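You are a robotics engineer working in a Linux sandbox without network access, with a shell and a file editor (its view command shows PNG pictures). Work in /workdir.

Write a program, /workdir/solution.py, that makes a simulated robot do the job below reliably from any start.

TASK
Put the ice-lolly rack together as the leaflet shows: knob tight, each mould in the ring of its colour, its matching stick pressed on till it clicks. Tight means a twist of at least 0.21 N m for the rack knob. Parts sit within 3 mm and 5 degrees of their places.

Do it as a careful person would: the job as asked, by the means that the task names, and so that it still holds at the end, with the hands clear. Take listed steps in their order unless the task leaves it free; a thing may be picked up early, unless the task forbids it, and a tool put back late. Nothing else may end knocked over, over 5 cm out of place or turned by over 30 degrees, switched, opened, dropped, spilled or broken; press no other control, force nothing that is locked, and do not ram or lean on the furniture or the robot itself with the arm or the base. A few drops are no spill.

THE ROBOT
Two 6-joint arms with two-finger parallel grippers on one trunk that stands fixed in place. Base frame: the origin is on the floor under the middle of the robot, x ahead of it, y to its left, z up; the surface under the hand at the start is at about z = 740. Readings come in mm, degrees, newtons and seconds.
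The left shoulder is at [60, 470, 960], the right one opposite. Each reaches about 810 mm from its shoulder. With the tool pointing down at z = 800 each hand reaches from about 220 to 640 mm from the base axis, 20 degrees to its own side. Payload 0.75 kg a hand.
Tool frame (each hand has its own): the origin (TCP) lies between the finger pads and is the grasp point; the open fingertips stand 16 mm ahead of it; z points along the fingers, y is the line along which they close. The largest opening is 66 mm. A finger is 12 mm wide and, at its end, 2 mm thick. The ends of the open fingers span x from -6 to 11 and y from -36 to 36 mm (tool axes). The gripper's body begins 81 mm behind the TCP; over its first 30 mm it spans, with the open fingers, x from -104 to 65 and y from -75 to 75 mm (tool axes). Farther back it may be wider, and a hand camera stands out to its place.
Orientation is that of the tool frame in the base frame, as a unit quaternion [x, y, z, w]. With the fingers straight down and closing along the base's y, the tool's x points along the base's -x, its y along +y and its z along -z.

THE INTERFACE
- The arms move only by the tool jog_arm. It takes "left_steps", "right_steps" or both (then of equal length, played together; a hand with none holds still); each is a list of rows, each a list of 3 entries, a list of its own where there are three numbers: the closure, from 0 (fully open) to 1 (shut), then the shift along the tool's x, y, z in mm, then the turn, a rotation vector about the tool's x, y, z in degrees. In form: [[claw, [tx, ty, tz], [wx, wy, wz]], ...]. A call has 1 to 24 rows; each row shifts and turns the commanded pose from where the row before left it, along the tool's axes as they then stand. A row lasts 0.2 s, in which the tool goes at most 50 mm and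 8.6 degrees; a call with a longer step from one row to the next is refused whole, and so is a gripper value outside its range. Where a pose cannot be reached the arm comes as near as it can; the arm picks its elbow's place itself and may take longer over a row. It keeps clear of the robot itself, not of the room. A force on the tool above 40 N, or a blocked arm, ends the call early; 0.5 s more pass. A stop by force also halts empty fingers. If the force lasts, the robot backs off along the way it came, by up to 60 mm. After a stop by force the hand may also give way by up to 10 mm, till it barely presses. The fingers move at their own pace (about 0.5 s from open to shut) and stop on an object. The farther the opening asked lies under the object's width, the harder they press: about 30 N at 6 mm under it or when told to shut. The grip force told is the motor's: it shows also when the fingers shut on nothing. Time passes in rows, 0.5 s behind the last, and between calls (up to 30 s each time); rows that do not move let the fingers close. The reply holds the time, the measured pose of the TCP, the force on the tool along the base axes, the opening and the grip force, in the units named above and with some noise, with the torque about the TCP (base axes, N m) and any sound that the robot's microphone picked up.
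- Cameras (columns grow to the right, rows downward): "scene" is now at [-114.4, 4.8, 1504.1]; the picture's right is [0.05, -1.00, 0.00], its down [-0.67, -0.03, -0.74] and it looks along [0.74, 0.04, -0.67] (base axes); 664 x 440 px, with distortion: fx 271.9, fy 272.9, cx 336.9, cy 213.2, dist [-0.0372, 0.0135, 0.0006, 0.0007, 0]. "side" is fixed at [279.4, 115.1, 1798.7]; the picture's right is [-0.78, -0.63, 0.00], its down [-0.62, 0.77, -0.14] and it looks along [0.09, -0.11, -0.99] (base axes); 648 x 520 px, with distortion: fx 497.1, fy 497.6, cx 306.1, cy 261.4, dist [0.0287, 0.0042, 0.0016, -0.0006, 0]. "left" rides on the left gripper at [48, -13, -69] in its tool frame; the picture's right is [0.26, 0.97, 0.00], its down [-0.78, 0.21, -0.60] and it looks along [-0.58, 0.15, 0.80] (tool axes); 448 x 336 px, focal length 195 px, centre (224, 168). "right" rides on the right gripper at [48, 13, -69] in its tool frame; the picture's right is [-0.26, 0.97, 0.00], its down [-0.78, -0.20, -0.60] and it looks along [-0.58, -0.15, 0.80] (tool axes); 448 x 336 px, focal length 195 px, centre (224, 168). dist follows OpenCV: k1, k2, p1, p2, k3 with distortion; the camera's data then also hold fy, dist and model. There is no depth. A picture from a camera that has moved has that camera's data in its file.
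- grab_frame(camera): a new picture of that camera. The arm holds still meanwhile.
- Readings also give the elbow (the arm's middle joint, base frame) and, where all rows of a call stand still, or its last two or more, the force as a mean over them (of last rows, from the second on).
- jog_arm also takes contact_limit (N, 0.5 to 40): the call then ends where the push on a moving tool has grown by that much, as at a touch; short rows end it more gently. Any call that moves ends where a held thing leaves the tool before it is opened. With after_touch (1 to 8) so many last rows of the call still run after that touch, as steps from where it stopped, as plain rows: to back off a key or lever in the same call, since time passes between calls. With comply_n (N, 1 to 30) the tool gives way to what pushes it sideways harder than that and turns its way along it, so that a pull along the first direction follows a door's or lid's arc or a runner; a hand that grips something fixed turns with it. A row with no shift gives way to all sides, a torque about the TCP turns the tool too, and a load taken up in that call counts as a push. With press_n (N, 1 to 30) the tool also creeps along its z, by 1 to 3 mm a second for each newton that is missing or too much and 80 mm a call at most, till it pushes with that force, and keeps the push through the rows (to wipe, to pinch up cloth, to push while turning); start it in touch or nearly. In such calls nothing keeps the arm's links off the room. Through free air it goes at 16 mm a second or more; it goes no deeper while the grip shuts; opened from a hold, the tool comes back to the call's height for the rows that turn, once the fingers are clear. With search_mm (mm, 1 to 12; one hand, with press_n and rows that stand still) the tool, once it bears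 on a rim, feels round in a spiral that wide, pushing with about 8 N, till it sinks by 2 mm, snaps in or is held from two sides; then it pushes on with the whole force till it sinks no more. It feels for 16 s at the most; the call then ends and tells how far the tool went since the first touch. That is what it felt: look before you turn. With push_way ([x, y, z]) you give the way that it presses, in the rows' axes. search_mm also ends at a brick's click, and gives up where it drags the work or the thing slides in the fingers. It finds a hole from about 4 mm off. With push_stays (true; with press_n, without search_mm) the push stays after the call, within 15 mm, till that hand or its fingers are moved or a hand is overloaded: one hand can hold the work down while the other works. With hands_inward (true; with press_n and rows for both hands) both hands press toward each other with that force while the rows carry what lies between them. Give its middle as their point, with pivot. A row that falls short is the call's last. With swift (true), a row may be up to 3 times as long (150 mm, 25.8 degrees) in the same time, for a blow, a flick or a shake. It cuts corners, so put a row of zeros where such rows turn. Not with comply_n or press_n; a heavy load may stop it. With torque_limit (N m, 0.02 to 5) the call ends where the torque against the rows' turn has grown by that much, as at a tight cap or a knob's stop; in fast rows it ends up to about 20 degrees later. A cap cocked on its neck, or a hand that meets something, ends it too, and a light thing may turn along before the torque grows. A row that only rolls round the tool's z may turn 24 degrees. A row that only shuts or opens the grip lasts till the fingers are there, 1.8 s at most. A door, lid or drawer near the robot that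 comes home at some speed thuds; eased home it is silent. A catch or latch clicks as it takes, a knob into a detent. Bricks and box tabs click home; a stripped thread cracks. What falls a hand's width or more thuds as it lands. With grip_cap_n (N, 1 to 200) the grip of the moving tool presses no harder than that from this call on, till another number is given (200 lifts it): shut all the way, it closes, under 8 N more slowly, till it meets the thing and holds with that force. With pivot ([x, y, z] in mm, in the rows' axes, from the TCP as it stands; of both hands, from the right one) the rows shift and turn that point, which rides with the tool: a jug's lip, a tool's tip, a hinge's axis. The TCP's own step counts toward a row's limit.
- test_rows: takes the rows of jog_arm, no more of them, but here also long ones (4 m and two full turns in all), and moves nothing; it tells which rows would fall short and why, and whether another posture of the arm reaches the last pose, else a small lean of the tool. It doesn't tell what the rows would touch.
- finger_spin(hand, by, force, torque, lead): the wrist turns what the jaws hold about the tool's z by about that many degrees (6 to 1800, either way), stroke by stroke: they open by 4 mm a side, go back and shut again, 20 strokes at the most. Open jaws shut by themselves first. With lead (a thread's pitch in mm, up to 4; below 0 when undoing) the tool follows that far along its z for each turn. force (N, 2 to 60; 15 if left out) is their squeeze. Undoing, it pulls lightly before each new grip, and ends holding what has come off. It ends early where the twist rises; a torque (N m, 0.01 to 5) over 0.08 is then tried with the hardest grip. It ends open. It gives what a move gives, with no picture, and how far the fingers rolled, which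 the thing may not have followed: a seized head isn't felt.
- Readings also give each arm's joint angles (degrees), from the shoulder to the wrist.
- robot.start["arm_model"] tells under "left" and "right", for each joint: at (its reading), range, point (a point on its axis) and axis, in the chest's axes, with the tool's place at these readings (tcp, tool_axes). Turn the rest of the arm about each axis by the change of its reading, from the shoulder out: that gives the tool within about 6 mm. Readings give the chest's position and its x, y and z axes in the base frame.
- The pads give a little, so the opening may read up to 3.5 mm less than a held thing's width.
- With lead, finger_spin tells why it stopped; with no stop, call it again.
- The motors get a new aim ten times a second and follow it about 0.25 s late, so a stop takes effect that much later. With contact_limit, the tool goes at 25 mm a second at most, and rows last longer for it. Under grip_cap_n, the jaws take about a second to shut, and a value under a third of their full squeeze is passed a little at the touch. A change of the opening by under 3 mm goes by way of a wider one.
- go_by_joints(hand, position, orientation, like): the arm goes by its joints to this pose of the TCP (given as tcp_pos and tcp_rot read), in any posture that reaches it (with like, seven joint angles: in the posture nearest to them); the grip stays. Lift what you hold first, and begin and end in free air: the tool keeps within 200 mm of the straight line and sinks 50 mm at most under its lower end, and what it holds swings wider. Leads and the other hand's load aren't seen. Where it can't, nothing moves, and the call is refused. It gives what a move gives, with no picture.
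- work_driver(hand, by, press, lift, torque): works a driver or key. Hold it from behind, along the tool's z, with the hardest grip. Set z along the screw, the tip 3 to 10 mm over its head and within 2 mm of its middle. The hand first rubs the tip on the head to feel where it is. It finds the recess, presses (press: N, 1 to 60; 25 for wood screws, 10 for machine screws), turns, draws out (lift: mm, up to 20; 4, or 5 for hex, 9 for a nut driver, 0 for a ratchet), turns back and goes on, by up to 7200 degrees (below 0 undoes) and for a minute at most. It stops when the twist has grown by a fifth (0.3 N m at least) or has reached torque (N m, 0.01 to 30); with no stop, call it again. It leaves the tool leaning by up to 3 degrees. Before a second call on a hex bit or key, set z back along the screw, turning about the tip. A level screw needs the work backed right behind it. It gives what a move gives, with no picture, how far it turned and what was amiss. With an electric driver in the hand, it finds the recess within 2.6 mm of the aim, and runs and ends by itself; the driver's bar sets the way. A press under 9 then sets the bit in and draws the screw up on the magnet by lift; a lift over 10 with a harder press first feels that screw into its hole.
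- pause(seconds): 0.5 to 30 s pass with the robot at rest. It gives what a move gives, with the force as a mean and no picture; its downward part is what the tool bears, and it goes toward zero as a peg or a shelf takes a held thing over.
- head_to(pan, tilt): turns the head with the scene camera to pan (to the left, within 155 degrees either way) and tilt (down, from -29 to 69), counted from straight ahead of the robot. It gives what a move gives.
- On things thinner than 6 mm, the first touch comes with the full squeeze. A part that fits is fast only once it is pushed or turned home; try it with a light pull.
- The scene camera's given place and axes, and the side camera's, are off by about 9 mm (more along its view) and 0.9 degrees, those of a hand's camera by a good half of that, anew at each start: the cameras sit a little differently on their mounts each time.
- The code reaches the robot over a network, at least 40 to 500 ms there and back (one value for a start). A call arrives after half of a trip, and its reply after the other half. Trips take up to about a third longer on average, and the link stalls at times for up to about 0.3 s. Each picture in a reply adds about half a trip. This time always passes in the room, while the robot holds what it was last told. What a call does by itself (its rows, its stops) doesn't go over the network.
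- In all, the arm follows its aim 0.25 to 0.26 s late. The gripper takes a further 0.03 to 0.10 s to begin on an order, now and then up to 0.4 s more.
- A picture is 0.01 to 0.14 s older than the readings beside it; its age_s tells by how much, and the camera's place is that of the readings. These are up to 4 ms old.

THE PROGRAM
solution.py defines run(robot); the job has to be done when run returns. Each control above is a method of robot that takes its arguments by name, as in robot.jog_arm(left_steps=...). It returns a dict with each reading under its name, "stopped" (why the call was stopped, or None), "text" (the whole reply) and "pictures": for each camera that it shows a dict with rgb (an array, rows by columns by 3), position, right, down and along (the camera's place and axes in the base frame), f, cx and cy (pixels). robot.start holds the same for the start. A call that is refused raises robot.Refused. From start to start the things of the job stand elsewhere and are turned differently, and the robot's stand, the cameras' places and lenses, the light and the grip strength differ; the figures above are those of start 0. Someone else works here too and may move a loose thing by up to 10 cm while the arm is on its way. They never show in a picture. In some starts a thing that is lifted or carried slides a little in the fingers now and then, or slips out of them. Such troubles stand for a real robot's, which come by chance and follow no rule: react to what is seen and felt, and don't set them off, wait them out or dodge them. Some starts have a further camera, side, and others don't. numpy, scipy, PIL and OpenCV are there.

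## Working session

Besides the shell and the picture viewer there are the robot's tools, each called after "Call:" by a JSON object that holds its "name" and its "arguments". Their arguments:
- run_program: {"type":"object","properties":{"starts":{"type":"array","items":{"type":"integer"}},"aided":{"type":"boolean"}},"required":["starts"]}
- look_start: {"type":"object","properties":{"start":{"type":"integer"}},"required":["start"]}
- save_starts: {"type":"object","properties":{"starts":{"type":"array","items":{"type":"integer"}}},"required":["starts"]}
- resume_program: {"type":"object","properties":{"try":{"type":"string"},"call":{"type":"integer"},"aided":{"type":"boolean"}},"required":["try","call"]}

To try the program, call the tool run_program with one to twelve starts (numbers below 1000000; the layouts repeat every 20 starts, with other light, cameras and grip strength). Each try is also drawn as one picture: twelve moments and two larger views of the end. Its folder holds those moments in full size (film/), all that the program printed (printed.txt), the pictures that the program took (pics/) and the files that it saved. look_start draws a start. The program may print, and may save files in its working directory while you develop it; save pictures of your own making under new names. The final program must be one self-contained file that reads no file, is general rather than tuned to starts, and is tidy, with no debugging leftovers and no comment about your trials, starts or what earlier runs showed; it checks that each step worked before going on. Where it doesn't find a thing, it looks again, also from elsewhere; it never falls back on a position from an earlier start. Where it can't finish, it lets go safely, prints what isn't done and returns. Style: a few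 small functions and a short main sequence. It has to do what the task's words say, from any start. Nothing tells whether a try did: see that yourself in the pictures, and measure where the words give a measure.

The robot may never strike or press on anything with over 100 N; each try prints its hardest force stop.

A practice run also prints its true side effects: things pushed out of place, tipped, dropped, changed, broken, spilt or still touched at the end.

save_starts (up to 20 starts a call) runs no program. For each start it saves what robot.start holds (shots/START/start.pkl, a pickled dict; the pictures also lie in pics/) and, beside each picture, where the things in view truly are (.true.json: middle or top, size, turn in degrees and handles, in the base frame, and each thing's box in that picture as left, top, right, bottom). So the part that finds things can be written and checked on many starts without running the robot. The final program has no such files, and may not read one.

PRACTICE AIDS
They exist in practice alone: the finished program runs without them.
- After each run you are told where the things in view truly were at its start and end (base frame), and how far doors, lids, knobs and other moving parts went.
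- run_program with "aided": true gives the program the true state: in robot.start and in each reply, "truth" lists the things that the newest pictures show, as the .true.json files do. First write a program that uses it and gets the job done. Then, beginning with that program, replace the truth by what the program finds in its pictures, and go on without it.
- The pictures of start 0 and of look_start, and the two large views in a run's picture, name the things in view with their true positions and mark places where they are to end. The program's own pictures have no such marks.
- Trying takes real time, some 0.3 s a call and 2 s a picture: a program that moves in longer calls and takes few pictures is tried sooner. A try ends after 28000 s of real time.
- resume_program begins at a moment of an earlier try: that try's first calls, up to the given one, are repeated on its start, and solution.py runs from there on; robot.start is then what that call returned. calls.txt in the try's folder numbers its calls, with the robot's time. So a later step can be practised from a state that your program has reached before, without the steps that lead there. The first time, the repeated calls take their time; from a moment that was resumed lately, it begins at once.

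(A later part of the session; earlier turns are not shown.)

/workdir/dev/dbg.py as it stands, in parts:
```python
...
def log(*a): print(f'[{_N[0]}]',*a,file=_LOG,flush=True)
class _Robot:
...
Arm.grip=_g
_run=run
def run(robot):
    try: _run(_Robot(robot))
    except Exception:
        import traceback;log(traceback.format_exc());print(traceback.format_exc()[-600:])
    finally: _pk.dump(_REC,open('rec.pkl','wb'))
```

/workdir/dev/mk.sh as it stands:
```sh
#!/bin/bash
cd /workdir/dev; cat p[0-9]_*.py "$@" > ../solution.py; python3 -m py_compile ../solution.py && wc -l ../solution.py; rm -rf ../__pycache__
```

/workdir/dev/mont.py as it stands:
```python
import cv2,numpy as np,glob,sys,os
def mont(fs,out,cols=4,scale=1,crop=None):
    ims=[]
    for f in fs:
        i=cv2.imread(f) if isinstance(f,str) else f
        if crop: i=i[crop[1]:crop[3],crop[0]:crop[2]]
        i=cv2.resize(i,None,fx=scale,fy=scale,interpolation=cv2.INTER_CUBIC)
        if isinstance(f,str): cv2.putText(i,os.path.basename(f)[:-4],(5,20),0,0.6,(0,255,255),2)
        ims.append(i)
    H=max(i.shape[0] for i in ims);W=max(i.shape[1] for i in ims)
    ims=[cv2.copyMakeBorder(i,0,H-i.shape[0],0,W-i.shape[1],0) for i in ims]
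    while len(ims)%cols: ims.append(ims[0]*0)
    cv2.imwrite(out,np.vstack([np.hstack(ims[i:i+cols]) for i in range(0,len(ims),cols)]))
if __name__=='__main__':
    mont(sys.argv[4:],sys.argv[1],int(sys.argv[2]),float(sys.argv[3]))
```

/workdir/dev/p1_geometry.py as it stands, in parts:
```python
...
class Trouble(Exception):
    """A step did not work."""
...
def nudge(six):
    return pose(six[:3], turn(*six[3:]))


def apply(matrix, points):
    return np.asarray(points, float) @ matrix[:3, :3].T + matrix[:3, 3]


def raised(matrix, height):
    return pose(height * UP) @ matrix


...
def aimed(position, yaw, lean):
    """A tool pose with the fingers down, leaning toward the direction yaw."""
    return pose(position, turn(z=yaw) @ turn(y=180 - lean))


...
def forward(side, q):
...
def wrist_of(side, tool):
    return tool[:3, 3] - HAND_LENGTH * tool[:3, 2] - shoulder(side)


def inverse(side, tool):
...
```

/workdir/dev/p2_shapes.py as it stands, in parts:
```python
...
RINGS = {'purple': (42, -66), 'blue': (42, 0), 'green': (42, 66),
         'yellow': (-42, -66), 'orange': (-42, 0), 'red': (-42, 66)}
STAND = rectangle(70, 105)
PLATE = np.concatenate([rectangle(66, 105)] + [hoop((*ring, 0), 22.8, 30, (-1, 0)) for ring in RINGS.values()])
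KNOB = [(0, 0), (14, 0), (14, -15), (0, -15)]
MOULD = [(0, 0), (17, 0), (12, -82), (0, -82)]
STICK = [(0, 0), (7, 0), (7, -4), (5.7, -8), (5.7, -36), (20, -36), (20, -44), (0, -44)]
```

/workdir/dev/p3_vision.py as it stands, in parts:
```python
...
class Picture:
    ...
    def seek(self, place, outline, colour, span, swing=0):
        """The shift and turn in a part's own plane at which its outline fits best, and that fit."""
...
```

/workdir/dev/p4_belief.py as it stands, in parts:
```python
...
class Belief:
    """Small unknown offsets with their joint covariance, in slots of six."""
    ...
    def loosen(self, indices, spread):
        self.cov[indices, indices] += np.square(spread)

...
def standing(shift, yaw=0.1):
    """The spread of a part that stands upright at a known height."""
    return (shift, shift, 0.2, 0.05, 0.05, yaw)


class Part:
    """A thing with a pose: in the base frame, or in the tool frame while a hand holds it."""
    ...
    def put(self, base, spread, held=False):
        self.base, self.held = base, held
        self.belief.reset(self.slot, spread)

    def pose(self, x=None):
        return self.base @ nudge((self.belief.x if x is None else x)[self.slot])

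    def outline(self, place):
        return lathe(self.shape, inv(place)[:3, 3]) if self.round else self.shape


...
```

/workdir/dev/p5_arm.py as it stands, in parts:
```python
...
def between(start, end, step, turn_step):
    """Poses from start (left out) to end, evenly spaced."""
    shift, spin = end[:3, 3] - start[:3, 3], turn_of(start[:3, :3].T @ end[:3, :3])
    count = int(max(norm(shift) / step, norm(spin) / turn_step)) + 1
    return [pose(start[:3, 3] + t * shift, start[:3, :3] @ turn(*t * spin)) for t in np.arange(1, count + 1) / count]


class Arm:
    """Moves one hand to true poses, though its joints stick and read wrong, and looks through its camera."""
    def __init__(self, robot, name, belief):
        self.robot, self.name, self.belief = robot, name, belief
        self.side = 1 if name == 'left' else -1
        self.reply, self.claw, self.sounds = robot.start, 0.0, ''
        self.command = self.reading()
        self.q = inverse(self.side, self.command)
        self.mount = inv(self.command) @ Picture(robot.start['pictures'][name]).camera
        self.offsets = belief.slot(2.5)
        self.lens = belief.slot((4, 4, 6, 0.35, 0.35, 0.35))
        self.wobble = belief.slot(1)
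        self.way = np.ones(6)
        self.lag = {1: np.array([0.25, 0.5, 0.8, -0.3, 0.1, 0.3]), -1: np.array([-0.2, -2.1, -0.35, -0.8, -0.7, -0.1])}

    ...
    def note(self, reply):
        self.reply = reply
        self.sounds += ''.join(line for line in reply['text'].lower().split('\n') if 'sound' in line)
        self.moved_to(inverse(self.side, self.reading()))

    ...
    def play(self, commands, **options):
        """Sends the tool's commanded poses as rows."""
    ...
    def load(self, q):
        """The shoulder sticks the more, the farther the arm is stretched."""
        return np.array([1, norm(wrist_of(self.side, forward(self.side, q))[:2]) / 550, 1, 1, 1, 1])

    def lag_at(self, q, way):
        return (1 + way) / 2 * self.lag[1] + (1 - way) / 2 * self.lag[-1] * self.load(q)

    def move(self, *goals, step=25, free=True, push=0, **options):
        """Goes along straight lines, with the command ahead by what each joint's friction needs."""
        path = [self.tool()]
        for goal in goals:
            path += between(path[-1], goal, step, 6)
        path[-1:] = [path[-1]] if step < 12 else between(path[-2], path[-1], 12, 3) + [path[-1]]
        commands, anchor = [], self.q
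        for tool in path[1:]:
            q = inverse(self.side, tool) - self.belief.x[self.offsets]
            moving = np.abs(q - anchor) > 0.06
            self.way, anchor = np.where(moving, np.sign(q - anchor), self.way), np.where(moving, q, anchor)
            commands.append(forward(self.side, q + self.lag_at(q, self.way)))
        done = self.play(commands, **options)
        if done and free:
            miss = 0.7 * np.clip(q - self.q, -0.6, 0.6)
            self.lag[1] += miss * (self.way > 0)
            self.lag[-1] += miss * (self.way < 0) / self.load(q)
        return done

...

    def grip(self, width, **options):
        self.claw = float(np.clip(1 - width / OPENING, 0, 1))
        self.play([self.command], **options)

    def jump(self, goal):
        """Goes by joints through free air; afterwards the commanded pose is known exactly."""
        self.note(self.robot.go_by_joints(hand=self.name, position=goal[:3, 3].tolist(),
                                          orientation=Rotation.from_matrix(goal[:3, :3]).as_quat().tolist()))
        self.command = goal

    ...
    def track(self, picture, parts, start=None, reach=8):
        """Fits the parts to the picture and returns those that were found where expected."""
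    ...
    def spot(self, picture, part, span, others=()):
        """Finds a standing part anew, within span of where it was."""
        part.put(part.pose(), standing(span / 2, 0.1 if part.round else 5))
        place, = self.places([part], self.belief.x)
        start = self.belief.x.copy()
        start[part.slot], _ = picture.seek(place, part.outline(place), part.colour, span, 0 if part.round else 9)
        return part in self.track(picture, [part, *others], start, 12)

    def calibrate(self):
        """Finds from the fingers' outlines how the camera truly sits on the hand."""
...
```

```bash
cd /workdir/runs/005_start0; cut -c1-250 log.txt
```

```text
[1] go_by_joints {'hand': 'left', 'position': [330.0, 420.0, 1000.0], 'orientation': [0.0, 1.0, 0.0, 6.123233995736766e-17]} None []
[1] jump [330.7 418.4 993.5] [-0.36, -1.42, 0.06, 0.08, -0.06, -0.15] 1.6
[2] go_by_joints {'hand': 'right', 'position': [330.0, -420.0, 1000.0], 'orientation': [0.0, 1.0, 0.0, 6.123233995736766e-17]} None []
[2] jump [ 330.9 -419.   993.6] [-0.21, -1.5, 0.16, 0.06, -0.18, -0.34] 3.3
[3] head_to {'pan': 0, 'tilt': 50} None []
[4] l grip (66.1,) 66.1 0.1 [329.9 419.4 993. ]
[5] fit fingers* 0.94 d[-0.9 -6.5 10.3] at[ 0. -0.  0.][-0. -0.  0.];
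[6] l grip (26,) 26.0 0.0 [329.9 419.5 993. ]
[7] fit fingers* 1.00 d[ 0.  -0.1  0.1] at[ 0. -0.  0.][-0. -0.  0.];
[7] lens [ 6.2  6.9 -7.8  0.1  0.2 -0.3]
[8] l grip (66,) 66.1 0.0 [329.8 419.6 993. ]
[9] r grip (66.1,) 66.1 0.0 [ 330.  -420.   992.1]
[10] fit fingers* 0.93 d[-3.5  8.2 -1.1] at[-0.  0. -0.][-0. -0. -0.];
[11] r grip (26,) 26.0 0.0 [ 329.8 -419.8  992.4]
[12] fit fingers* 0.93 d[-0.1  0.   0.1] at[-0.  0. -0.][-0. -0. -0.];
[12] lens [-8.4 -1.6 -0.   0.  -0.3  0. ]
[13] r grip (66,) 66.1 0.1 [ 329.9 -420.5  992.3]
[14] 0.5934799 [487.   0. 752.]
[15] 0.37778914 [622. 236. 773.]
[16] l move [417.  60. 942.] err [ -1.    2.6 -10.9] [ 1.5  0.3 -0.3] way ++--+- e [0.1, -0.29, -0.96, -0.06, 0.21, -0.12] F [-11.2, 14.1, -2.9] w 66.1 t 19.7
[17] fit stand 0.95 d[12.8  4.4 -4. ] at[489.8  -8.3 752. ][ 0. -0.  0.];
[18] l move [439.8   1.7 892. ] err [-0.7  1.1 -4.9] [0.5 0.1 0.2] way ++--++ e [0.05, -0.21, -1.15, -0.03, 0.34, -0.15] F [-12.8, 19.7, -1.0] w 66.1 t 22.2
[19] fit stand 0.83 d[ 0.1 -1.3  0.3] at[489.6  -9.1 752. ][ 0.  -0.  -0.3];
[20] l grip (50,) 50.1 0.2 [439.5   2.6 886.5]
[21] l move [489.6  -9.1 842. ] err [ 2.8 -0.1 -0.1] [-0.1 -0.8 -0.2] way -+-+-- e [-0.13, -0.21, -1.06, 0.14, 0.01, 0.02] F [-9.7, 8.9, 3.0] w 50.1 t 25.8
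[22] fit stand 0.77 d[-1.2 -1.9  0. ] at[490.5  -9.9 752. ][-0.  -0.  -0.8];
[23] l move [490.5  -9.9 777. ] err [-0.   0.7 -1.2] [ 0.1  0.2 -0. ] way ++-+-+ e [0.17, -0.33, -0.94, -0.2, -0.49, 0.19] F [-13.1, 15.0, 4.8] w 50.1 t 28.1
[24] l move [490.5  -9.9 777. ] err [-2.3  3.  -5.9] [0.4 0.2 0.1] way +-+--+ e [0.13, -2.1, -0.38, 0.01, 0.27, -0.01] F [15.7, -16.6, -2.9] w 50.1 t 29.0
[25] l move [490.5  -9.9 777. ] err [-0.3  0.2  0.2] [0.3 0.1 0.2] way +--++- e [0.07, -2.16, -0.76, 0.15, -0.13, -0.41] F [-6.2, 7.6, -3.2] w 50.1 t 29.8
[26] fit stand 0.79 d[ 0.7 -0.2  0.4] at[491.3 -11.3 752. ][-0.  -0.  -0.8];
[27] l grip (0,) 20.4 30.3 [490.6 -11.1 777.9]
[28] l move [309.3   0.3 777.9] err [ 2.8  0.9 -1.6] [ 0.3 -0.3 -0. ] way --+--+ e [0.07, -2.03, 0.64, 0.49, -0.15, -0.05] F [8.8, -17.0, 0.3] w 20.4 t 35.5
[29] fit stand 0.79 d[ 1.7 -1.8 -1.4] at[314.2  -0.1 752. ][-0.   0.  -2.2];
[30] l move [311.7   2.1 777.7] err [-0.2 -0.  -0. ] [0.  0.1 0. ] way --+--+ e [-0.16, -1.73, 0.42, -0.12, -0.08, 0.07] F [6.7, -16.2, 0.1] w 20.4 t 36.9
[31] l grip (50,) 49.3 0.1 [311.3   3.8 776.9]
[32] l move [270.  30. 902.] err [ 0.3  0.7 -5.6] [ 0.3 -0.  -0.1] way +--+++ e [0.11, -2.25, -1.17, 0.24, 0.53, 0.1] F [0.9, 0.1, -7.4] w 49.3 t 40.8
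[33] fit stand 0.95 d[-0.9  0.8  0.1] at[312.8   0.5 752. ][-0.  -0.  -2.3];
[33] truth {'name': 'lolly stand', 'centre': [312.0, 5.0, 774.0], 'size': [210.0, 140.0, 68.0], 'yaw': -92.0, 'tilt': 0, 'foot_top_z': [740.0, 808.0]}
[34] l move [552. 269. 913.] err [0.7 0.7 0.7] [-0.2 -0.3 -0.1] way -+--++ e [-0.04, -0.09, -1.29, -0.16, 0.74, 0.31] F [-16.5, 6.4, -1.6] w 49.3 t 45.7
[35] fit plate 0.80 d[  6.6 -14.    4.4] at[627.5 224.2 773. ][ 0. -0. -0.];
[36] l grip (54,) 54.3 0.1 [552.2 271.2 909.9]
[37] l move [585.5 257.2 818. ] err [-0.7 -0.7 -0.2] [ 0.2  0.1 -0.2] way -+-++- e [-0.22, -0.18, -1.18, 0.33, 0.5, -0.25] F [-19.8, 8.9, 0.7] w 54.3 t 49.0
[38] fit plate 0.82 d[ 0.6 -0.3  0.8] at[629.  223.2 773. ][ 0.   0.  -0.2];
[39] l move [587.1 256.4 803. ] err [-5.   2.2 -7.4] [0.2 1.  0.2] way -+++-+ e [-0.1, -0.31, -0.77, 0.12, 0.26, 0.15] F [-13.5, 6.2, 2.1] w 54.3 t 50.5
[40] l move [587.1 256.4 803. ] err [-0.3  0.8 -2.1] [ 0.2  0.3 -0.1] way +---+- e [0.14, -2.88, -0.95, -0.05, 0.27, -0.17] F [-2.1, 0.9, -7.5] w 54.3 t 51.5
[41] l move [587.1 256.4 803. ] err [-1.8  0.8 -1.5] [-0.   0.4  0. ] way +-++-+ e [0.19, -2.75, -0.37, -0.01, 0.11, 0.26] F [22.2, -10.2, -4.3] w 54.3 t 52.4
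[42] l move [587.1 256.4 803. ] err [-1.1  0.6 -1.2] [-0.   0.2  0. ] way +----+ e [0.21, -2.7, -1.37, -0.15, 0.26, 0.25] F [1.3, 0.2, -6.7] w 54.3 t 53.2
[43] l move [587.1 256.4 779. ] err [-1.8  1.3 -0.9] [0.4 0.6 0.1] way +++--+ e [0.2, -0.44, -0.09, 0.01, -0.52, 0.11] F [-1.7, 1.2, 3.0] w 54.3 t 54.7
[44] l move [587.1 256.4 779. ] err [-1.  -0.6 -1.6] [ 0.2  0.2 -0.2] way +-++-- e [0.06, -2.88, -0.13, 0.17, -0.27, -0.16] F [13.2, -6.0, -5.1] w 54.3 t 55.5
[45] l move [587.1 256.4 779. ] err [ 0.2 -0.8 -0.4] [-0.  -0.1 -0.2] way --++-- e [-0.19, -2.91, -0.08, 0.12, -0.13, -0.01] F [22.0, -10.4, -5.0] w 54.3 t 56.4
[46] fit plate 0.76 d[ 0.1  0.2 -0.2] at[629.3 223.1 773. ][ 0.   0.  -0.2];
[46] truth {'name': 'lolly rack plate', 'centre': [627.0, 230.0, 770.0], 'size': [210.0, 132.0, 5.0], 'yaw': -90.0, 'tilt': 0, 'foot_top_z': [768.0, 773.0]}
[47] l grip (0,) 30.8 30.1 [587.1 256.4 779. ]
[48] l move [587.1 256.4 799. ] err [ 0.6 -0.3 -0.7] [ 0.1  0.  -0.1] way ---++- e [-0.19, -3.14, -0.9, 0.16, 0.2, -0.03] F [-1.1, -0.6, -8.9] w 30.8 t 59.7
[49] fit plate* 0.76 d[-0.4  0.2  0.2] at[-41.4 -32.7   8.8][  -0.8 -175.7    0.2];
[50] l move [577.7 255.8 880. ] err [ 0.5 -0.2 -0.3] [ 0.  -0.1  0.1] way +--+++ e [0.07, -2.91, -1.2, 0.19, 0.44, 0.01] F [0.9, 0.0, -8.9] w 30.8 t 62.5
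[51] l move [293.7  33.2 880.5] err [ 1.2 -1.3  0.6] [ 0.  -0.   0.1] way ++--++ e [0.13, -0.67, -0.61, -0.01, 0.09, 0.06] F [-6.6, 15.8, -1.8] w 30.8 t 67.8
[52] fit plate* 0.87 d[-0.  0.  0.] at[-41.4 -32.7   8.7][  -0.9 -175.7    0.2]; stand 0.43 d[-1.3  0.9 -0.6] at[314.   -0.6 751.9][-0.  -0.  -2.3];
[53] l move [273.7  34.2 830.5] err [ 1.1 -0.7  2.2] [-0.1 -0.3  0.1] way +++--+ e [0.13, -0.45, 0.12, 0.19, -0.33, -0.12] F [1.4, -3.0, 4.7] w 30.8 t 70.1
[54] fit plate* 0.87 d[-0.  0. -0.] at[-41.4 -32.7   8.8][  -0.9 -175.6    0.2]; stand 0.32 d[-0.2 -0.9  2.9] at[313.7  -0.2 752. ][-0.   0.  -2.3];
[54] fit plate* 0.87 d[-0.  0. -0.] at[-41.4 -32.7   8.8][  -0.9 -175.6    0.2];
[55] l move [273.7  34.1 822.5] err [-0.5 -0.5  0.1] [-0.1 -0.1  0.2] way ++++-+ e [0.0, -0.47, 0.02, 0.3, -0.18, -0.44] F [0.8, -2.6, 4.0] w 30.8 t 71.9
[56] l move [273.7  34.1 822.5] err [-1.   1.3 -2. ] [0.3 0.2 0.2] way -++++- e [-0.18, -0.59, -0.18, 0.18, 0.17, -0.24] F [-3.9, 5.2, 1.1] w 30.8 t 72.8
[57] l move [273.7  34.1 822.5] err [ 0.3 -0.4 -0.5] [0.1 0.1 0.3] way ----+- e [-0.16, -2.76, -0.45, 0.08, -0.13, -0.41] F [-2.0, 3.4, -7.9] w 30.8 t 73.6
[58] l move [273.7  34.1 822.5] err [ 0.5 -0.5 -0.6] [ 0.  -0.   0.3] way --+--- e [-0.15, -2.89, 0.13, 0.13, -0.3, -0.64] F [6.5, -15.2, -6.0] w 30.8 t 74.5
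[59] l move [273.7  34.1 822.5] err [ 0.3 -0.3 -0.6] [-0.1  0.1 -0.4] way --+--- e [-0.09, -2.93, 0.11, -0.01, -0.16, -0.03] F [5.1, -13.6, -6.4] w 30.8 t 75.3
[60] fit plate* 0.86 d[-0. -0. -0.] at[-41.3 -32.7   8.7][  -0.8 -175.6    0.1]; stand 0.39 d[ 0.5  1.1 -1.8] at[314.2  -1.  751.9][-0.  -0.  -2.3];
[61] l move [273.9  33.8 819.4] err [ 0.2 -0.   0.2] [-0.2 -0.1 -0.5] way -++--+ e [-0.1, -0.38, -0.2, 0.07, 0.22, 0.15] F [0.7, -3.3, 3.8] w 30.8 t 76.8
[62] fit plate* 0.86 d[ 0. -0. -0.] at[-41.3 -32.7   8.8][  -0.8 -175.6    0.1]; stand 0.31 d[ 0.2 -0.1  0. ] at[314.2  -0.9 751.9][-0.  -0.  -2.3];
[62] fit plate* 0.86 d[-0. -0. -0.] at[-41.3 -32.7   8.8][  -0.8 -175.6    0.1];
[62] REL 19 [-0.4 -0.8 19. ] [-0.2, -0.14, -0.64]
[63] l move [273.9  33.8 816.4] err [-0.6  1.1 -1.9] [ 0.2  0.3 -0.4] way -+---+ e [-0.03, -0.58, -0.67, -0.19, 0.07, 0.58] F [-4.1, 8.7, 2.3] w 30.8 t 78.2
[64] fit plate* 0.86 d[ 0.  -0.  -0.1] at[-41.3 -32.7   8.8][  -0.8 -175.5    0.1]; stand 0.28 d[ 0.  0. -0.] at[314.2  -1.  751.9][-0.  -0.  -2.3];
[64] fit plate* 0.86 d[-0.  -0.  -0.1] at[-41.3 -32.7   8.8][  -0.8 -175.5    0.1];
[64] REL 16 [-0.7  0.7 13.7] [0.1, 0.24, -0.22]
[65] l move [273.9  33.8 813.4] err [0.1 0.1 0.2] [-0.   0.2 -0. ] way -+---+ e [-0.03, -0.44, -0.48, -0.12, -0.02, 0.2] F [-3.0, 4.1, 3.2] w 30.8 t 79.5
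[66] fit plate* 0.87 d[-0. -0. -0.] at[-41.3 -32.7   8.8][  -0.8 -175.5    0.1]; stand 0.25 d[ 0.1 -0.1 -0. ] at[314.2  -0.9 751.9][-0.  -0.  -2.3];
[66] fit plate* 0.87 d[-0. -0. -0.] at[-41.3 -32.7   8.8][  -0.8 -175.5    0.1];
[66] REL 13 [ 0.1 -0.2 12.2] [-0.04, 0.15, -0.06]
[67] l move [273.9  33.8 810.4] err [0.1 0.4 0.5] [-0.1  0.   0. ] way +++--+ e [0.1, -0.29, -0.26, -0.01, 0.18, 0.09] F [1.8, -4.0, 3.1] w 30.8 t 80.8
[68] fit plate* 0.87 d[ 0. -0.  0.] at[-41.3 -32.7   8.8][  -0.8 -175.5    0.1]; stand 0.29 d[ 0.1 -0.2  0. ] at[314.2  -0.9 751.9][-0.  -0.  -2.3];
[68] fit plate* 0.87 d[0. 0. 0.] at[-41.3 -32.7   8.8][  -0.8 -175.5    0.1];
[68] REL 10 [-0.2  0.3  9.9] [-0.01, -0.02, -0.01]
[69] l move [273.9  33.8 806.4] err [0.2 0.5 0.4] [-0.1 -0.   0. ] way +++--+ e [0.1, -0.28, -0.3, 0.03, 0.22, 0.02] F [1.7, -2.8, 4.6] w 30.8 t 82.3
[70] fit plate* 0.87 d[ 0. -0. -0.] at[-41.3 -32.7   8.8][  -0.8 -175.5    0.1]; stand 0.27 d[ 0.1 -0.   0. ] at[314.2  -1.  751.9][-0.  -0.  -2.3];
[70] fit plate* 0.87 d[ 0. -0. -0.] at[-41.3 -32.7   8.8][  -0.8 -175.5    0.1];
[70] REL 6 [0.  0.3 6.2] [-0.02, -0.0, -0.0]
[71] l move [273.9  33.8 802.4] err [0.1 0.1 0.1] [-0.1  0.   0.1] way +++--+ e [0.06, -0.38, -0.2, 0.03, 0.19, -0.05] F [0.4, -2.4, 4.0] w 30.8 t 83.8
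[72] fit plate* 0.84 d[-0. -0. -0.] at[-41.3 -32.8   8.8][  -0.8 -175.5    0.1]; stand 0.26 d[0.1 0.1 0.1] at[314.2  -1.  751.9][ 0.  -0.  -2.3];
[72] fit plate* 0.84 d[-0. -0. -0.] at[-41.3 -32.7   8.8][  -0.8 -175.5    0.1];
[72] REL 2 [-0.1  0.2  2. ] [0.03, -0.02, -0.04]
[73] l move [273.9  33.8 798.4] err [0.2 0.5 1.7] [ 0.1 -0.1 -0. ] way +++--+ e [0.02, -0.19, -0.18, 0.22, -0.09, -0.07] F [1.1, -1.6, 6.6] w 30.8 t 85.3
[74] fit plate* 0.84 d[-0.  0.  0.] at[-41.3 -32.7   8.8][  -0.8 -175.5    0.1]; stand 0.23 d[ 0. -0.  0.] at[314.2  -1.  751.9][-0.  -0.  -2.3];
[74] fit plate* 0.84 d[-0.  0.  0.] at[-41.3 -32.7   8.8][  -0.8 -175.5    0.1];
[74] REL -2 [-0.1  0.1 -0.1] [0.04, -0.21, -0.03]
[75] l move [273.9  33.8 794.4] err [0.1 0.3 5.1] [-0.1 -0.3 -0. ] way -+++-- e [-0.17, 0.24, -0.25, 0.46, -0.29, -0.35] F [-0.9, 0.7, 10.9] w 30.8 t 86.8
[76] fit plate* 0.86 d[-0.   0.1  0.6] at[-41.3 -32.7   8.4][  -0.8 -176.3    0.3]; stand 0.26 d[ 0.2 -0.2  0.2] at[314.2  -0.9 751.9][-0.  -0.  -2.3];
[76] fit plate* 0.86 d[-0.   0.1  0.6] at[-41.3 -32.7   8.4][  -0.9 -176.3    0.3];
[76] REL -6 [ 0.1  0.  -0.5] [0.07, -0.99, -0.06]
[77] l move [274.1  33.8 799.4] err [-0.2  0.3 -0.1] [ 0. -0. -0.] way -+++-- e [-0.13, -0.38, -0.24, 0.26, 0.19, -0.22] F [-0.8, 1.5, 5.9] w 30.8 t 88.4
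[78] l grip (50,) 49.8 0.1 [273.6  34.3 798.9]
[79] l move [273.6  34.3 878.9] err [-0.7 -0.   1.3] [-0.7  0.1  0.1] way ---++- e [-0.03, -2.41, -1.13, -0.17, 0.61, -0.06] F [-0.8, 0.6, -7.6] w 49.8 t 92.0
[80] fit plate 0.85 d[-0.4 -0.4 -0.2] at[314.2  -1.3 795.7][ 0.1 -0.3 -2.4]; stand 0.30 d[-0.1  0.4 -0.9] at[314.6  -0.6 751.9][-0.  -0.  -2.2];
[80] fit plate 0.85 d[-0.4 -0.4 -0.2] at[314.1  -1.1 794.7][ 0.2 -0.2 -2.4];
[81] l move [ 330.  420. 1000.] err [-0.3 -0.3 -0.6] [-0.  -0.4 -0. ] way ---++- e [-0.17, -1.19, -1.34, 0.01, 0.86, -0.2] F [0.5, -0.9, -6.7] w 49.8 t 97.0
```

View /workdir/runs/005_start0/film.png

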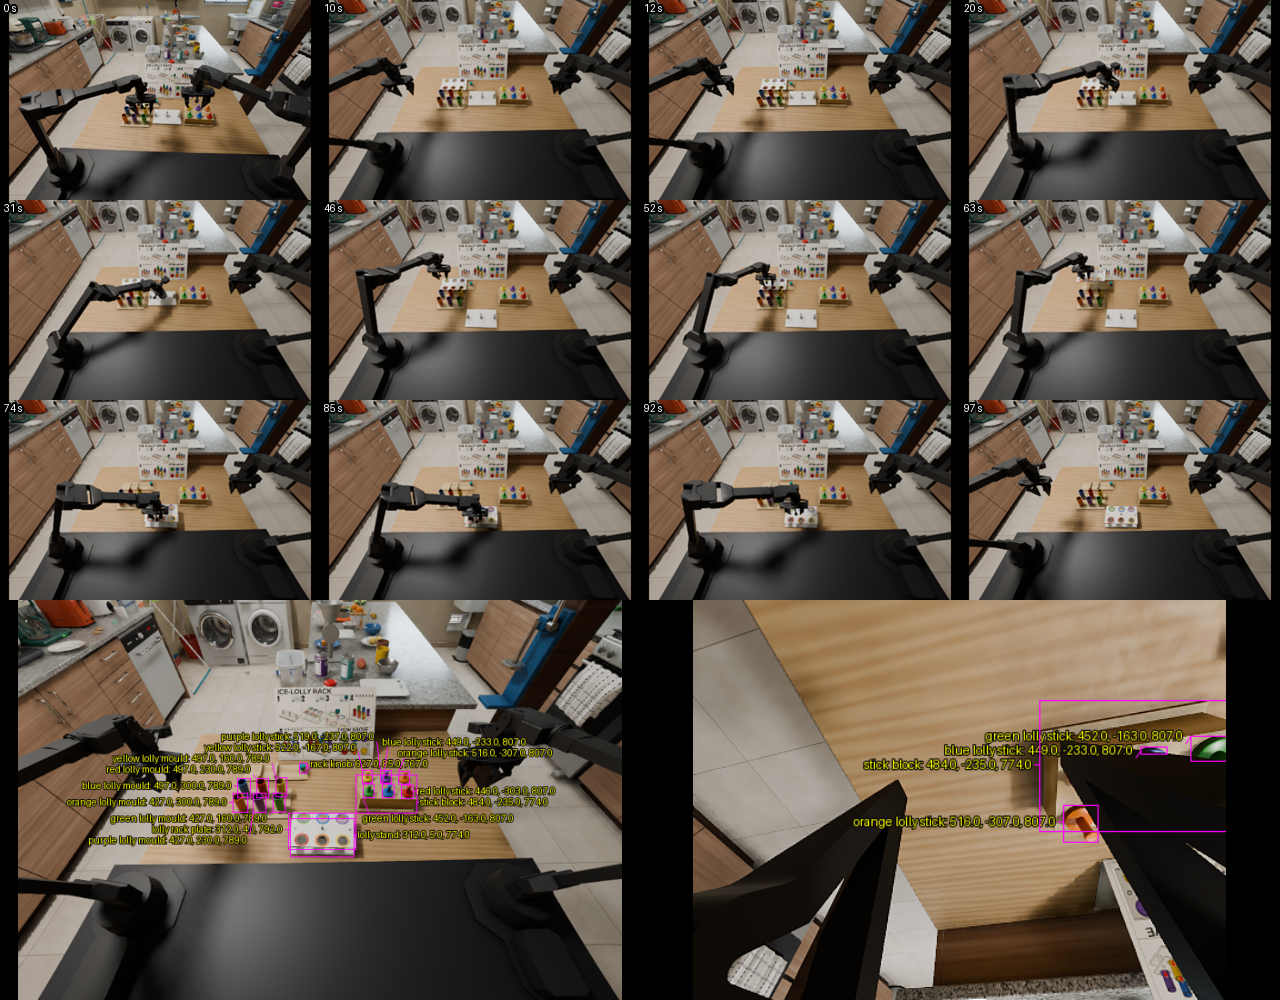

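```bash
cd /workdir/dev; python3 - <<'E'
import re
s=open('p5_arm.py').read()
s=s.replace("self.lag = {1: np.array([0.25, 0.5, 0.8, -0.3, 0.1, 0.3]), -1: np.array([-0.2, -2.1, -0.35, -0.8, -0.7, -0.1])}",
"self.lag = {1: np.array([0.15, -0.25, -0.1, 0.2, 0.3, 0.2]), -1: np.array([-0.15, -2.8, -1.1, -0.15, -0.3, -0.2])}")
a=s.index("    def move(self");b=s.index("    def grip(self")
s=s[:a]+'''    def joints(self, tool):
        return inverse(self.side, tool) - self.belief.x[self.offsets]

    def move(self, *goals, step=25, free=True, **options):
        """Goes along straight lines, with the command ahead by what each joint's friction needs."""
        path = [self.tool()]
        for goal in goals:
            path += between(path[-1], goal, step, 6)
        if step > 12:
            path[-1:] = between(path[-2], path[-1], 10, 3) + [path[-1]]
        commands, anchor, since = [], self.q, self.q
        for q in map(self.joints, path[1:]):
            moving = np.abs(q - anchor) > 0.08
            way = np.where(moving, np.sign(q - anchor), self.way)
            since, anchor, self.way = np.where(way != self.way, anchor, since), np.where(moving, q, anchor), way
            commands.append(forward(self.side, q + self.lag_at(q, way)))
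        done = self.play(commands, **options)
        if done and free:
            miss = np.clip(q - self.q, -0.6, 0.6) * np.clip(np.abs(q - since) / 0.3, 0.4, 1) * 0.6
            self.lag[1] += miss * (self.way > 0)
            self.lag[-1] += miss * (self.way < 0) / self.load(q)
        return done

    def ease_to(self, goal, *stages):
        """Comes down on goal in stages so that no joint has to reverse, which would cost accuracy."""
        end = inverse(self.side, goal)
        run_up = end - inverse(self.side, raised(goal, 1))
        run_up = np.where(run_up < -0.01, np.minimum(run_up, -0.035), np.maximum(run_up, 0.035))
        for height in stages:
            self.move(forward(self.side, end - height * run_up), step=8)

'''+s[b:]
open('p5_arm.py','w').write(s)
s=open('dbg.py').read()
a=s.index("_run=run")
s=s[:a]+'''_run=run
Arm.__getstate__=lambda s:{k:v for k,v in s.__dict__.items() if k not in('robot',)}
def _plain(o,seen):
    return o
def checkpoint(job,name):
    st=dict(n=_N[0],x=job.belief.x,cov=job.belief.cov,parts={p.name:(p.base,p.held) for p in job.parts},
        arms=[{k:v for k,v in a.__dict__.items() if k not in('robot','belief','reply')} for a in(job.left,job.right)],
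        replies=[{k:v for k,v in a.reply.items() if k not in('pictures','truth')} for a in(job.left,job.right)],extra={k:v for k,v in job.__dict__.items() if isinstance(v,(np.ndarray,set,float,int))},start=job.robot.start0)
    _pk.dump(st,open(f'ck_{name}.pkl','wb'));log('CHECKPOINT',name)
def restore(robot,f):
    st=_pk.load(open(f,'rb'));robot.start=robot.start0=st['start'];job=Job(robot);_N[0]=st['n']
    job.belief.x[:]=st['x'];job.belief.cov[:]=st['cov']
    for p in job.parts: p.base,p.held=st['parts'][p.name]
    for a,d,r in zip((job.left,job.right),st['arms'],st['replies']): a.__dict__.update(d);a.reply=r
    job.__dict__.update(st['extra']);return job
def tr(*names):
    for n in names:
        for k,t in _TRUTH.items():
            if n in k: log('TRUTH',k,t['centre'],t['yaw'],t['tilt'],{a:b for a,b in t.items() if a not in('name','centre','size','yaw','tilt','foot_top_z','box')})
def run(robot):
    r=_Robot(robot);r.start0={k:v for k,v in robot.start.items() if k!='truth'}
    try: _run(r)
    except Exception:
        import traceback;log(traceback.format_exc());print(traceback.format_exc()[-600:])
    finally: _pk.dump(_REC,open('rec.pkl','wb'))
'''
open('dbg.py','w').write(s)
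E
cat > p6_task.py <<'E'

# ---------------------------------------------------------------- the job

BASE_TOP, PLATE_RISE = 752.0, 43.0
WORK_PLACE = np.array([315.0, 0.0, BASE_TOP])


def park_pose(side):
    return aimed((330, 420 * side, 1000), 0, 0)


def lean_for(side, yaw, least, *positions, span=585):
    """The smallest lean with which the hand reaches all these positions."""
    for lean in range(least, 47):
        if all(norm(wrist_of(side, aimed(position, yaw, lean))) < span for position in positions):
            return lean
    raise Trouble('a part is out of reach')


class Job:
    def __init__(self, robot):
        self.robot, self.belief = robot, Belief()
        self.left, self.right = Arm(robot, 'left', self.belief), Arm(robot, 'right', self.belief)
        self.stand = Part(self.belief, 'stand', 'white', STAND, BASE_TOP)
        self.plate = Part(self.belief, 'plate', 'white', PLATE, 773)
        self.knob = Part(self.belief, 'knob', 'teal', KNOB, 786)
        self.moulds = {colour: Part(self.belief, colour + ' mould', colour, MOULD, 830) for colour in RINGS}
        self.sticks = {colour: Part(self.belief, colour + ' stick', colour, STICK, 852) for colour in RINGS}
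        self.parts = [self.stand, self.plate, self.knob, *self.moulds.values(), *self.sticks.values()]

    def survey(self, picture, part, centre, span):
        """Finds a part roughly with the head's camera."""
        base = pose((*centre, part.top))
        place = inv(picture.camera) @ base
        shift, fit = picture.seek(place, part.outline(place), part.colour, span, 0 if part.round else 12)
        part.put(base @ nudge(shift), standing(20))
        return fit

    def prepare(self):
        for arm in (self.left, self.right):
            arm.jump(park_pose(arm.side))
            arm.calibrate()
            arm.grip(52)
        self.robot.head_to(pan=0, tilt=50)
        picture = Picture(self.robot.grab_frame(camera='scene')['pictures']['scene'])
        self.survey(picture, self.stand, (490, 0), (120, 120))
        self.survey(picture, self.plate, (620, 220), (100, 140))
        self.survey(picture, self.knob, (620, 90), (70, 140))
        for colour in RINGS:
            self.survey(picture, self.moulds[colour], (470, 240), (140, 170))
            self.survey(picture, self.sticks[colour], (500, -270), (140, 190))

    def fetch_stand(self):
        arm, stand = self.left, self.stand
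        arm.move(aimed(stand.pose()[:3, 3] + (-70, 60, 190), -40, 15))
        arm.spot(arm.picture(), stand, 45)
        arm.move(aimed(stand.pose()[:3, 3] + (-50, 10, 140), -15, 20))
        arm.track(arm.picture(), [stand])
        arm.move(aimed(stand.pose()[:3, 3] + (0, 0, 90), -50, 25))
        arm.track(arm.picture(), [stand])
        arm.move(aimed(stand.pose()[:3, 3] + (0, 0, 25), -50, 25), step=10)
        arm.grip(0)
        self.home = stand.pose()
        hold = inv(self.home) @ arm.tool()
        arm.move(pose((WORK_PLACE[0] - self.home[0, 3], 0, 0)) @ arm.tool(), pose(WORK_PLACE) @ hold, step=12, free=False)
        arm.move(arm.tool(), free=False)
        arm.grip(52)
        stand.put(pose(WORK_PLACE), standing(5, 3))
        arm.move(raised(arm.tool(), 70), aimed(WORK_PLACE + (-40, 30, 150), -30, 10))
        arm.spot(arm.picture(), stand, 20)

    def fit_plate(self):
        arm, plate, stand = self.left, self.plate, self.stand
        arm.move(aimed((400, 200, 940), -20, 10), aimed(plate.pose()[:3, 3] + (-70, 33, 140), 0, 10))
        arm.spot(arm.picture(), plate, 40)

        def web(height):
            return plate.pose() @ aimed((-42, 33, height), 0, 5)

        def over(height):
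            return raised(stand.pose(), PLATE_RISE + height) @ inv(plate.pose())

        arm.move(web(45))
        arm.track(arm.picture(), [plate])
        arm.ease_to(web(20), 8, 0)
        arm.move(web(6), step=6)
        arm.grip(0)
        plate.put(inv(arm.tool()) @ plate.pose(), 2, True)
        arm.move(raised(arm.tool(), 20), step=6, free=False)
        arm.track(arm.picture(), [plate])
        arm.move(raised(arm.tool(), 85), over(85), step=18)
        self.belief.loosen(plate.slot, 0.5)
        arm.track(arm.picture(), [plate, stand])
        arm.ease_to(over(18), 20, 10)
        arm.track(arm.picture(), [plate, stand])
        arm.ease_to(over(18), 4, 0)
        arm.move(over(-5), step=3, free=False)
        arm.move(arm.tool(), free=False)
        arm.grip(52)
        arm.move(raised(arm.tool(), 80), step=12)
        plate.put(raised(stand.pose(), PLATE_RISE), standing(1, 1))
        arm.track(arm.picture(), [plate])

    def fetch_knob(self):
        arm, knob = self.left, self.knob
        at = knob.pose()[:3, 3]
        lean = lean_for(1, -58, 25, at + (0, 0, 30), at, span=596)
        arm.move(aimed((450, 150, 940), -40, 20), aimed(at + (-45, 45, 110), -50, lean - 8))
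        arm.spot(arm.picture(), knob, 40)
        arm.move(aimed(knob.pose()[:3, 3] + (-5, 8, 35), -58, lean))
        arm.track(arm.picture(), [knob])
        arm.ease_to(aimed(knob.pose()[:3, 3] + (0, 0, 14), -58, lean), 0)
        arm.move(aimed(knob.pose()[:3, 3] + (0, 0, -7), -58, lean), step=6)
        arm.track(arm.picture(), [knob])
        arm.grip(0)
        knob.put(inv(arm.tool()) @ knob.pose(), (1.5, 1.5, 1.5, 2, 2, 0.1), True)
        arm.move(raised(arm.tool(), 30), step=8, free=False)
        arm.track(arm.picture(), [knob])
        rest = aimed(apply(self.plate.pose(), (0, 45, 31)), -58, lean)
        arm.move(aimed(at + (-25, 20, 125), -58, lean), raised(rest, 85), raised(rest, 30), step=20)
        arm.track(arm.picture(), [knob, self.plate])
        tool = arm.tool()
        rest = pose(apply(self.plate.pose(), (0, 45, 38)) - (tool @ knob.pose())[:3, 3]) @ aimed(tool[:3, 3], -58, lean)
        arm.ease_to(rest, 10, -3)
        arm.move(arm.tool(), free=False)
        arm.grip(52)
        knob.put(pose(apply(self.plate.pose(), (0, 45, 38))), standing(3))
        arm.move(raised(arm.tool(), 45), step=10)

E
cat > e4.py <<'E'
def run(robot):
    j=Job(robot);j.prepare()
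    for p in j.parts: log(p.name,p.pose()[:3,3])
    j.fetch_stand();j.fit_plate();checkpoint(j,'plate');j.fetch_knob();tr('knob');checkpoint(j,'knob')
    arm,knob,plate=j.left,j.knob,j.plate
    arm.move(aimed(knob.pose()[:3,3]+(0,0,40),-58,0));arm.track(arm.picture(),[knob,plate])
    arm.ease_to(aimed(knob.pose()[:3,3]+(0,0,20),-58,0),8,0)
    arm.move(aimed(knob.pose()[:3,3]+(0,0,-2),-58,0),step=6);arm.track(arm.picture(),[knob,plate])
    arm.grip(0)
    knob.put(inv(arm.tool()) @ knob.pose(), (1.5, 1.5, 1.5, 2, 2, 0.1), True)
    arm.move(raised(arm.tool(), 32), step=8, free=False);arm.track(arm.picture(),[knob,plate])
    def over(h):
        g=aimed((0,0,0),-58,0);return pose(apply(plate.pose(),(0,0,h))-apply(g@knob.pose(),(0,0,-38)))@g
    arm.ease_to(over(15),20,10);arm.track(arm.picture(),[knob,plate])
    arm.ease_to(over(15),4,0);arm.track(arm.picture(),[knob,plate]);tr('knob','stand');checkpoint(j,'over')
    for h in (12,8,4,0):
        arm.move(over(h),step=3,free=False);arm.track(arm.picture(),[knob,plate]);tr('knob')
    for i in range(4):
        o=robot.finger_spin(hand='left',by=720,force=15,torque=0.26,lead=1.25);arm.note(o);log(arm.tool()[:3,3],arm.q,o['left_ft_torque'],o['clock']);arm.picture();tr('knob','stand')
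    arm.claw=.2;arm.command=forward(1,arm.q+arm.lag_at(arm.q,0));arm.move(raised(arm.tool(),80));arm.picture()
E
./mk.sh e4.py dbg.py
```

```text
704 ../solution.py
```

Call:
{"name": "run_program", "arguments": {"starts": [0], "aided": true}}

```text
start 0: the program ran to its end; ended at 80 s after 54 calls; force stops 0; side effects: none; picture: runs/006_start0/film.png
truly, at the start (base frame, mm): lolly stand middle [490.0, -4.0, 774.0], turned -91.0 degrees; lolly rack plate middle [627.0, 230.0, 770.0], turned -90.0 degrees; red lolly mould middle [497.0, 230.0, 789.0], turned 180.0 degrees; orange lolly mould middle [427.0, 300.0, 789.0], turned 180.0 degrees; yellow lolly mould middle [497.0, 160.0, 789.0], turned 180.0 degrees; green lolly mould middle [427.0, 160.0, 789.0], turned 180.0 degrees; blue lolly mould middle [497.0, 300.0, 789.0], turned 180.0 degrees; purple lolly mould middle [427.0, 230.0, 789.0], turned 180.0 degrees; rack knob middle [627.0, 85.0, 767.0], turned 180.0 degrees; red lolly stick middle [446.0, -303.0, 807.0], turned 177.0 degrees; orange lolly stick middle [516.0, -307.0, 807.0], turned 177.0 degrees; yellow lolly stick middle [522.0, -167.0, 807.0], turned 177.0 degrees; green lolly stick middle [452.0, -163.0, 807.0], turned 177.0 degrees; blue lolly stick middle [449.0, -233.0, 807.0], turned 177.0 degrees; purple lolly stick middle [519.0, -237.0, 807.0], turned 177.0 degrees; mould board middle [462.0, 230.0, 750.0], turned -90.0 degrees
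truly, at the end (base frame, mm): lolly stand middle [318.0, 3.0, 774.0], turned -92.0 degrees; lolly rack plate middle [316.0, -1.0, 810.0], turned -91.0 degrees; red lolly mould middle [497.0, 230.0, 789.0], turned 180.0 degrees; orange lolly mould middle [427.0, 300.0, 789.0], turned 180.0 degrees; yellow lolly mould middle [497.0, 160.0, 789.0], turned 180.0 degrees; green lolly mould middle [427.0, 160.0, 789.0], turned 180.0 degrees; blue lolly mould middle [497.0, 300.0, 789.0], turned 180.0 degrees; purple lolly mould middle [427.0, 230.0, 789.0], turned 180.0 degrees; rack knob middle [627.0, 85.0, 767.0], turned 180.0 degrees; red lolly stick middle [446.0, -303.0, 807.0], turned 177.0 degrees; orange lolly stick middle [516.0, -307.0, 807.0], turned 177.0 degrees; yellow lolly stick middle [522.0, -167.0, 807.0], turned 177.0 degrees; green lolly stick middle [452.0, -163.0, 807.0], turned 177.0 degrees; blue lolly stick middle [449.0, -233.0, 807.0], turned 177.0 degrees; purple lolly stick middle [519.0, -237.0, 807.0], turned 177.0 degrees; plate rest middle [627.0, 200.0, 754.0], turned -90.0 degrees
 "solution.py", line 615, in run
    j.fetch_stand();j.fit_plate();checkpoint(j,'plate');j.fetch_knob();tr('knob');checkpoint(j,'knob')
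                                                        ~~~~~~~~~~~~^^
  File "solution.py", line 594, in fetch_knob
    arm.ease_to(aimed(knob.pose()[:3, 3] + (0, 0, 14), -58, lean), 0)
    ~~~~~~~~~~~^^^^^^^^^^^^^^^^^^^^^^^^^^^^^^^^^^^^^^^^^^^^^^^^^^^^^^
  File "solution.py", line 421, in ease_to
    end = inverse(self.side, goal)
  File "solution.py", line 82, in inverse
    raise Trouble('a pose is out of reach')
<run_path>.Trouble: a pose is out of reach
```

```bash
cd /workdir/runs/006_start0; grep -v "^ " log.txt | sed -n '14,200p' | cut -c1-215; ls o*; python3 ../../dev/mont.py ../../v/a.png 3 0.8 $(ls o*.jpg | tail -n 9)
```

```text
[14] stand [487.   0. 752.]
[14] plate [622. 236. 773.]
[14] knob [631.  97. 786.]
[14] purple mould [477. 256. 830.]
[14] blue mould [546. 331. 830.]
[14] green mould [450. 172. 830.]
[14] yellow mould [489. 163. 830.]
[14] orange mould [417. 298. 830.]
[14] red mould [519. 244. 830.]
[14] purple stick [ 522. -226.  852.]
[14] blue stick [ 450. -226.  852.]
[14] green stick [ 453. -157.  852.]
[14] yellow stick [ 522. -160.  852.]
[14] orange stick [ 519. -301.  852.]
[14] red stick [ 450. -298.  852.]
[15] l move [417.  60. 942.] err [1.  0.1 0.4] [ 0.  -0.2 -0.1] way ++--+- e [0.2, -0.28, -0.99, -0.03, 0.32, -0.07] F [-11.6, 14.2, -3.2] w 52.1 t 22.6
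[16] fit stand 0.96 d[13.4  5.4 -4.2] at[489.7  -8.5 752. ][ 0.  -0.   0.1];
[17] l move [439.7   1.5 892. ] err [-0.8 -0.8 -0.5] [ 0.1  0.2 -0. ] way ++--++ e [0.1, -0.53, -0.6, -0.21, -0.06, 0.28] F [-9.4, 16.2, -1.2] w 52.1 t 25.1
[18] fit stand 0.83 d[ 0.5 -1.3  0.5] at[490. -10. 752.][ 0.  -0.  -0.2];
[19] l move [490. -10. 842.] err [ 0.6 -0.3  0.8] [-0.2  0.  -0.1] way -+-+-- e [-0.05, -0.42, -0.67, -0.15, -0.26, 0.26] F [-6.2, 6.1, 2.3] w 52.1 t 27.6
[20] fit stand 0.87 d[-1.7 -1.9 -0. ] at[490.4 -10.3 752. ][-0.  -0.  -0.8];
[21] l move [490.4 -10.3 777. ] err [0.5 0.5 1.2] [-0.1 -0.1 -0.1] way +++--+ e [0.21, -0.21, -0.32, -0.25, -0.16, 0.51] F [3.3, -3.2, 4.4] w 52.1 t 30.0
[22] l grip (0,) 20.7 30.0 [490.8  -9.5 777. ]
[23] l move [315.4   0.9 777. ] err [ 2.8 -0.6 -1. ] [ 0.  -0.   0.2] way --+--+ e [0.15, -2.69, 0.33, -0.31, -0.4, 0.56] F [8.7, -15.0, -9.4] w 20.4 t 35.0
[24] l move [318.1   0.3 776. ] err [-0.3  0.2 -0. ] [ 0. -0.  0.] way --+--+ e [-0.11, -2.26, -0.32, -0.16, -0.17, 0.33] F [0.3, -3.2, -6.8] w 20.4 t 36.0
[25] l grip (52,) 52.4 0.1 [317.9   0.4 776.3]
[26] l move [275.  30. 902.] err [ 0.9 -0.7 -0.7] [0.3 0.2 0.1] way +--+++ e [0.26, -2.78, -0.11, -0.09, -0.41, 0.49] F [-0.6, 0.4, -8.0] w 52.4 t 39.5
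[27] fit stand 0.96 d[ 4.  -0.7 -1.2] at[317.7  -2.  752. ][ 0.  -0.  -1.9];
[28] l move [552. 269. 913.] err [-0.9 -0.2 -2.5] [ 0.3 -0.1  0. ] way -+--++ e [-0.27, -0.31, -0.84, 0.14, 0.22, 0.1] F [-13.4, 5.7, -1.8] w 52.4 t 44.4
[29] fit plate 0.82 d[  7.  -14.5   4.5] at[628. 224. 773.][0.  0.  0.1];
[30] l move [586.  256.9 818. ] err [-0.3  0.9 -1.3] [ 0.3 -0.   0.2] way -+-++- e [-0.24, -0.36, -0.8, 0.3, 0.13, -0.3] F [-20.1, 9.1, 1.1] w 52.4 t 46.8
[31] fit plate 0.81 d[ 0.7 -0.1  0.3] at[630.3 223.1 773. ][0. 0. 0.];
[32] l move [589.9 259.4 801.4] err [-0.5 -0.1 -0.4] [0.2 0.4 0.4] way -+-+-- e [-0.28, -0.66, -0.16, 0.23, -0.94, -0.59] F [-18.9, 7.2, 1.4] w 52.4 t 48.2
[33] l move [588.2 256.  793. ] err [ 1.4 -2.7  2.6] [-0.2 -0.4 -0.2] way ++++-- e [0.02, -0.46, 0.14, 0.21, -0.54, -0.46] F [1.4, 0.1, 4.2] w 52.4 t 49.2
[34] l move [588.2 256.  779. ] err [ 0.6 -0.3 -0.1] [-0.2 -0.3 -0.4] way -+++-- e [-0.22, -0.39, -0.24, 0.07, -0.08, 0.02] F [-12.5, 5.4, 3.2] w 52.4 t 50.5
[35] l grip (0,) 30.8 30.0 [587.7 256.5 776.2]
[36] l move [587.7 256.5 796.2] err [-1.3  1.2 -2. ] [ 0.1  0.5 -0.3] way ---++- e [-0.12, -3.26, -0.56, -0.01, -0.08, 0.14] F [1.1, -0.7, -8.1] w 30.8 t 53.5
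[37] fit plate* 0.73 d[ 0.4  0.3 -0.2] at[-42.6 -32.9   7. ][  -0.4 -175.1    0.3];
[39] l move [278.4  30.6 883.3] err [-1.7  0.7 -2.1] [0.6 0.4 0.2] way ++--++ e [0.02, -0.8, -0.21, -0.1, -0.49, -0.02] F [-5.7, 15.4, -1.7] w 30.8 t 61.0
[40] fit plate* 0.84 d[-0.   0.1 -0. ] at[-42.6 -32.9   7. ][  -0.5 -175.1    0.2]; stand 0.42 d[-1.1  1.3 -0.8] at[320.3  -3.8 752. ][ 0.  -0.  -1.7];
[41] l move [285.9  34.6 836.5] err [ 1.  -1.7  3.7] [-0.4 -0.3 -0. ] way -++--+ e [-0.24, -0.37, 0.11, 0.0, -0.31, 0.07] F [0.7, -4.2, 3.7] w 30.8 t 63.3
[42] l move [282.2  32.5 826.4] err [ 1.1 -0.6  1.2] [0.  0.  0.2] way ++++-+ e [0.17, -0.57, 0.44, 0.11, -0.66, 0.09] F [1.8, -2.6, 4.3] w 30.8 t 64.4
[43] fit plate* 0.80 d[-0.  0. -0.] at[-42.6 -32.9   7.1][  -0.5 -175.     0.2]; stand 0.38 d[ 0.1 -0.6  1.3] at[320.1  -3.6 752. ][ 0.  -0.  -1.7];
[44] l move [279.8  31.6 820.3] err [-0.3 -0.8  1.4] [-0.2  0.1  0.2] way ++++-+ e [0.13, -0.44, 0.39, -0.08, -0.63, 0.05] F [1.1, -2.6, 4.4] w 30.8 t 65.6
[45] l move [278.2  30.8 816.2] err [-0.1 -0.9 -0.2] [-0.2 -0.   0.2] way ++++-+ e [0.1, -0.52, 0.37, 0.04, -0.39, -0.14] F [1.3, -4.0, 3.7] w 30.8 t 66.4
[46] l move [278.2  30.8 793.2] err [ 0.6 -2.   6.2] [-0.6 -0.5  0.1] way +++--+ e [0.01, 0.23, 0.33, 0.21, -0.45, -0.31] F [1.9, -3.5, 9.8] w 30.8 t 68.7
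[47] l move [278.8  28.9 799.4] err [-0.1  0.  -0.4] [ 0. -0.  0.] way +++--+ e [0.11, -0.54, 0.34, -0.02, -0.41, -0.01] F [0.7, 0.1, 5.5] w 30.8 t 69.7
[48] l grip (52,) 51.8 0.0 [278.   28.9 798.1]
[49] l move [278.   28.9 878.1] err [-1.9  0.1 -1. ] [-0.1  0.  -0.5] way +--++- e [-0.06, -2.56, -0.76, 0.04, 0.14, -0.03] F [0.0, 0.9, -7.0] w 51.8 t 72.8
[50] fit plate 0.26 d[ 1.2 -5.9  3.2] at[320.2  -3.9 795. ][-0.  -0.  -1.2];
[50] CHECKPOINT plate
[51] l move [586. 142. 896.] err [ 0.3  1.8 -0.1] [ 0.  -0.1  0.1] way -+-++- e [-0.1, -0.23, -1.13, 0.09, 0.36, -0.09] F [-20.3, 11.1, -2.2] w 51.8 t 77.4
[52] fit knob 0.40 d[ -3.7 -18.9  -1.5] at[629.8  80.7 786. ];
[53] l move [624.8  88.7 821. ] err [ 0.5  0.3 -2.1] [ 0.2  0.3 -0.1] way ++-++- e [0.15, -1.17, 0.43, 0.1, -0.7, -0.18] F [-24.4, 15.4, 2.3] w 51.8 t 80.0
[54] fit knob 0.46 d[ 3.3 -2.7 -4.9] at[634.6  76.9 786. ];
[54] Traceback (most recent call last):
<run_path>.Trouble: a pose is out of reach

o003_0.jpg
o005_0.jpg
o009_0.jpg
o011_0.jpg
o016_0.jpg
o018_0.jpg
o020_0.jpg
o027_0.jpg
o029_0.jpg
o031_0.jpg
o037_0.jpg
o040_0.jpg
o043_0.jpg
o050_0.jpg
o052_0.jpg
o054_0.jpg
```

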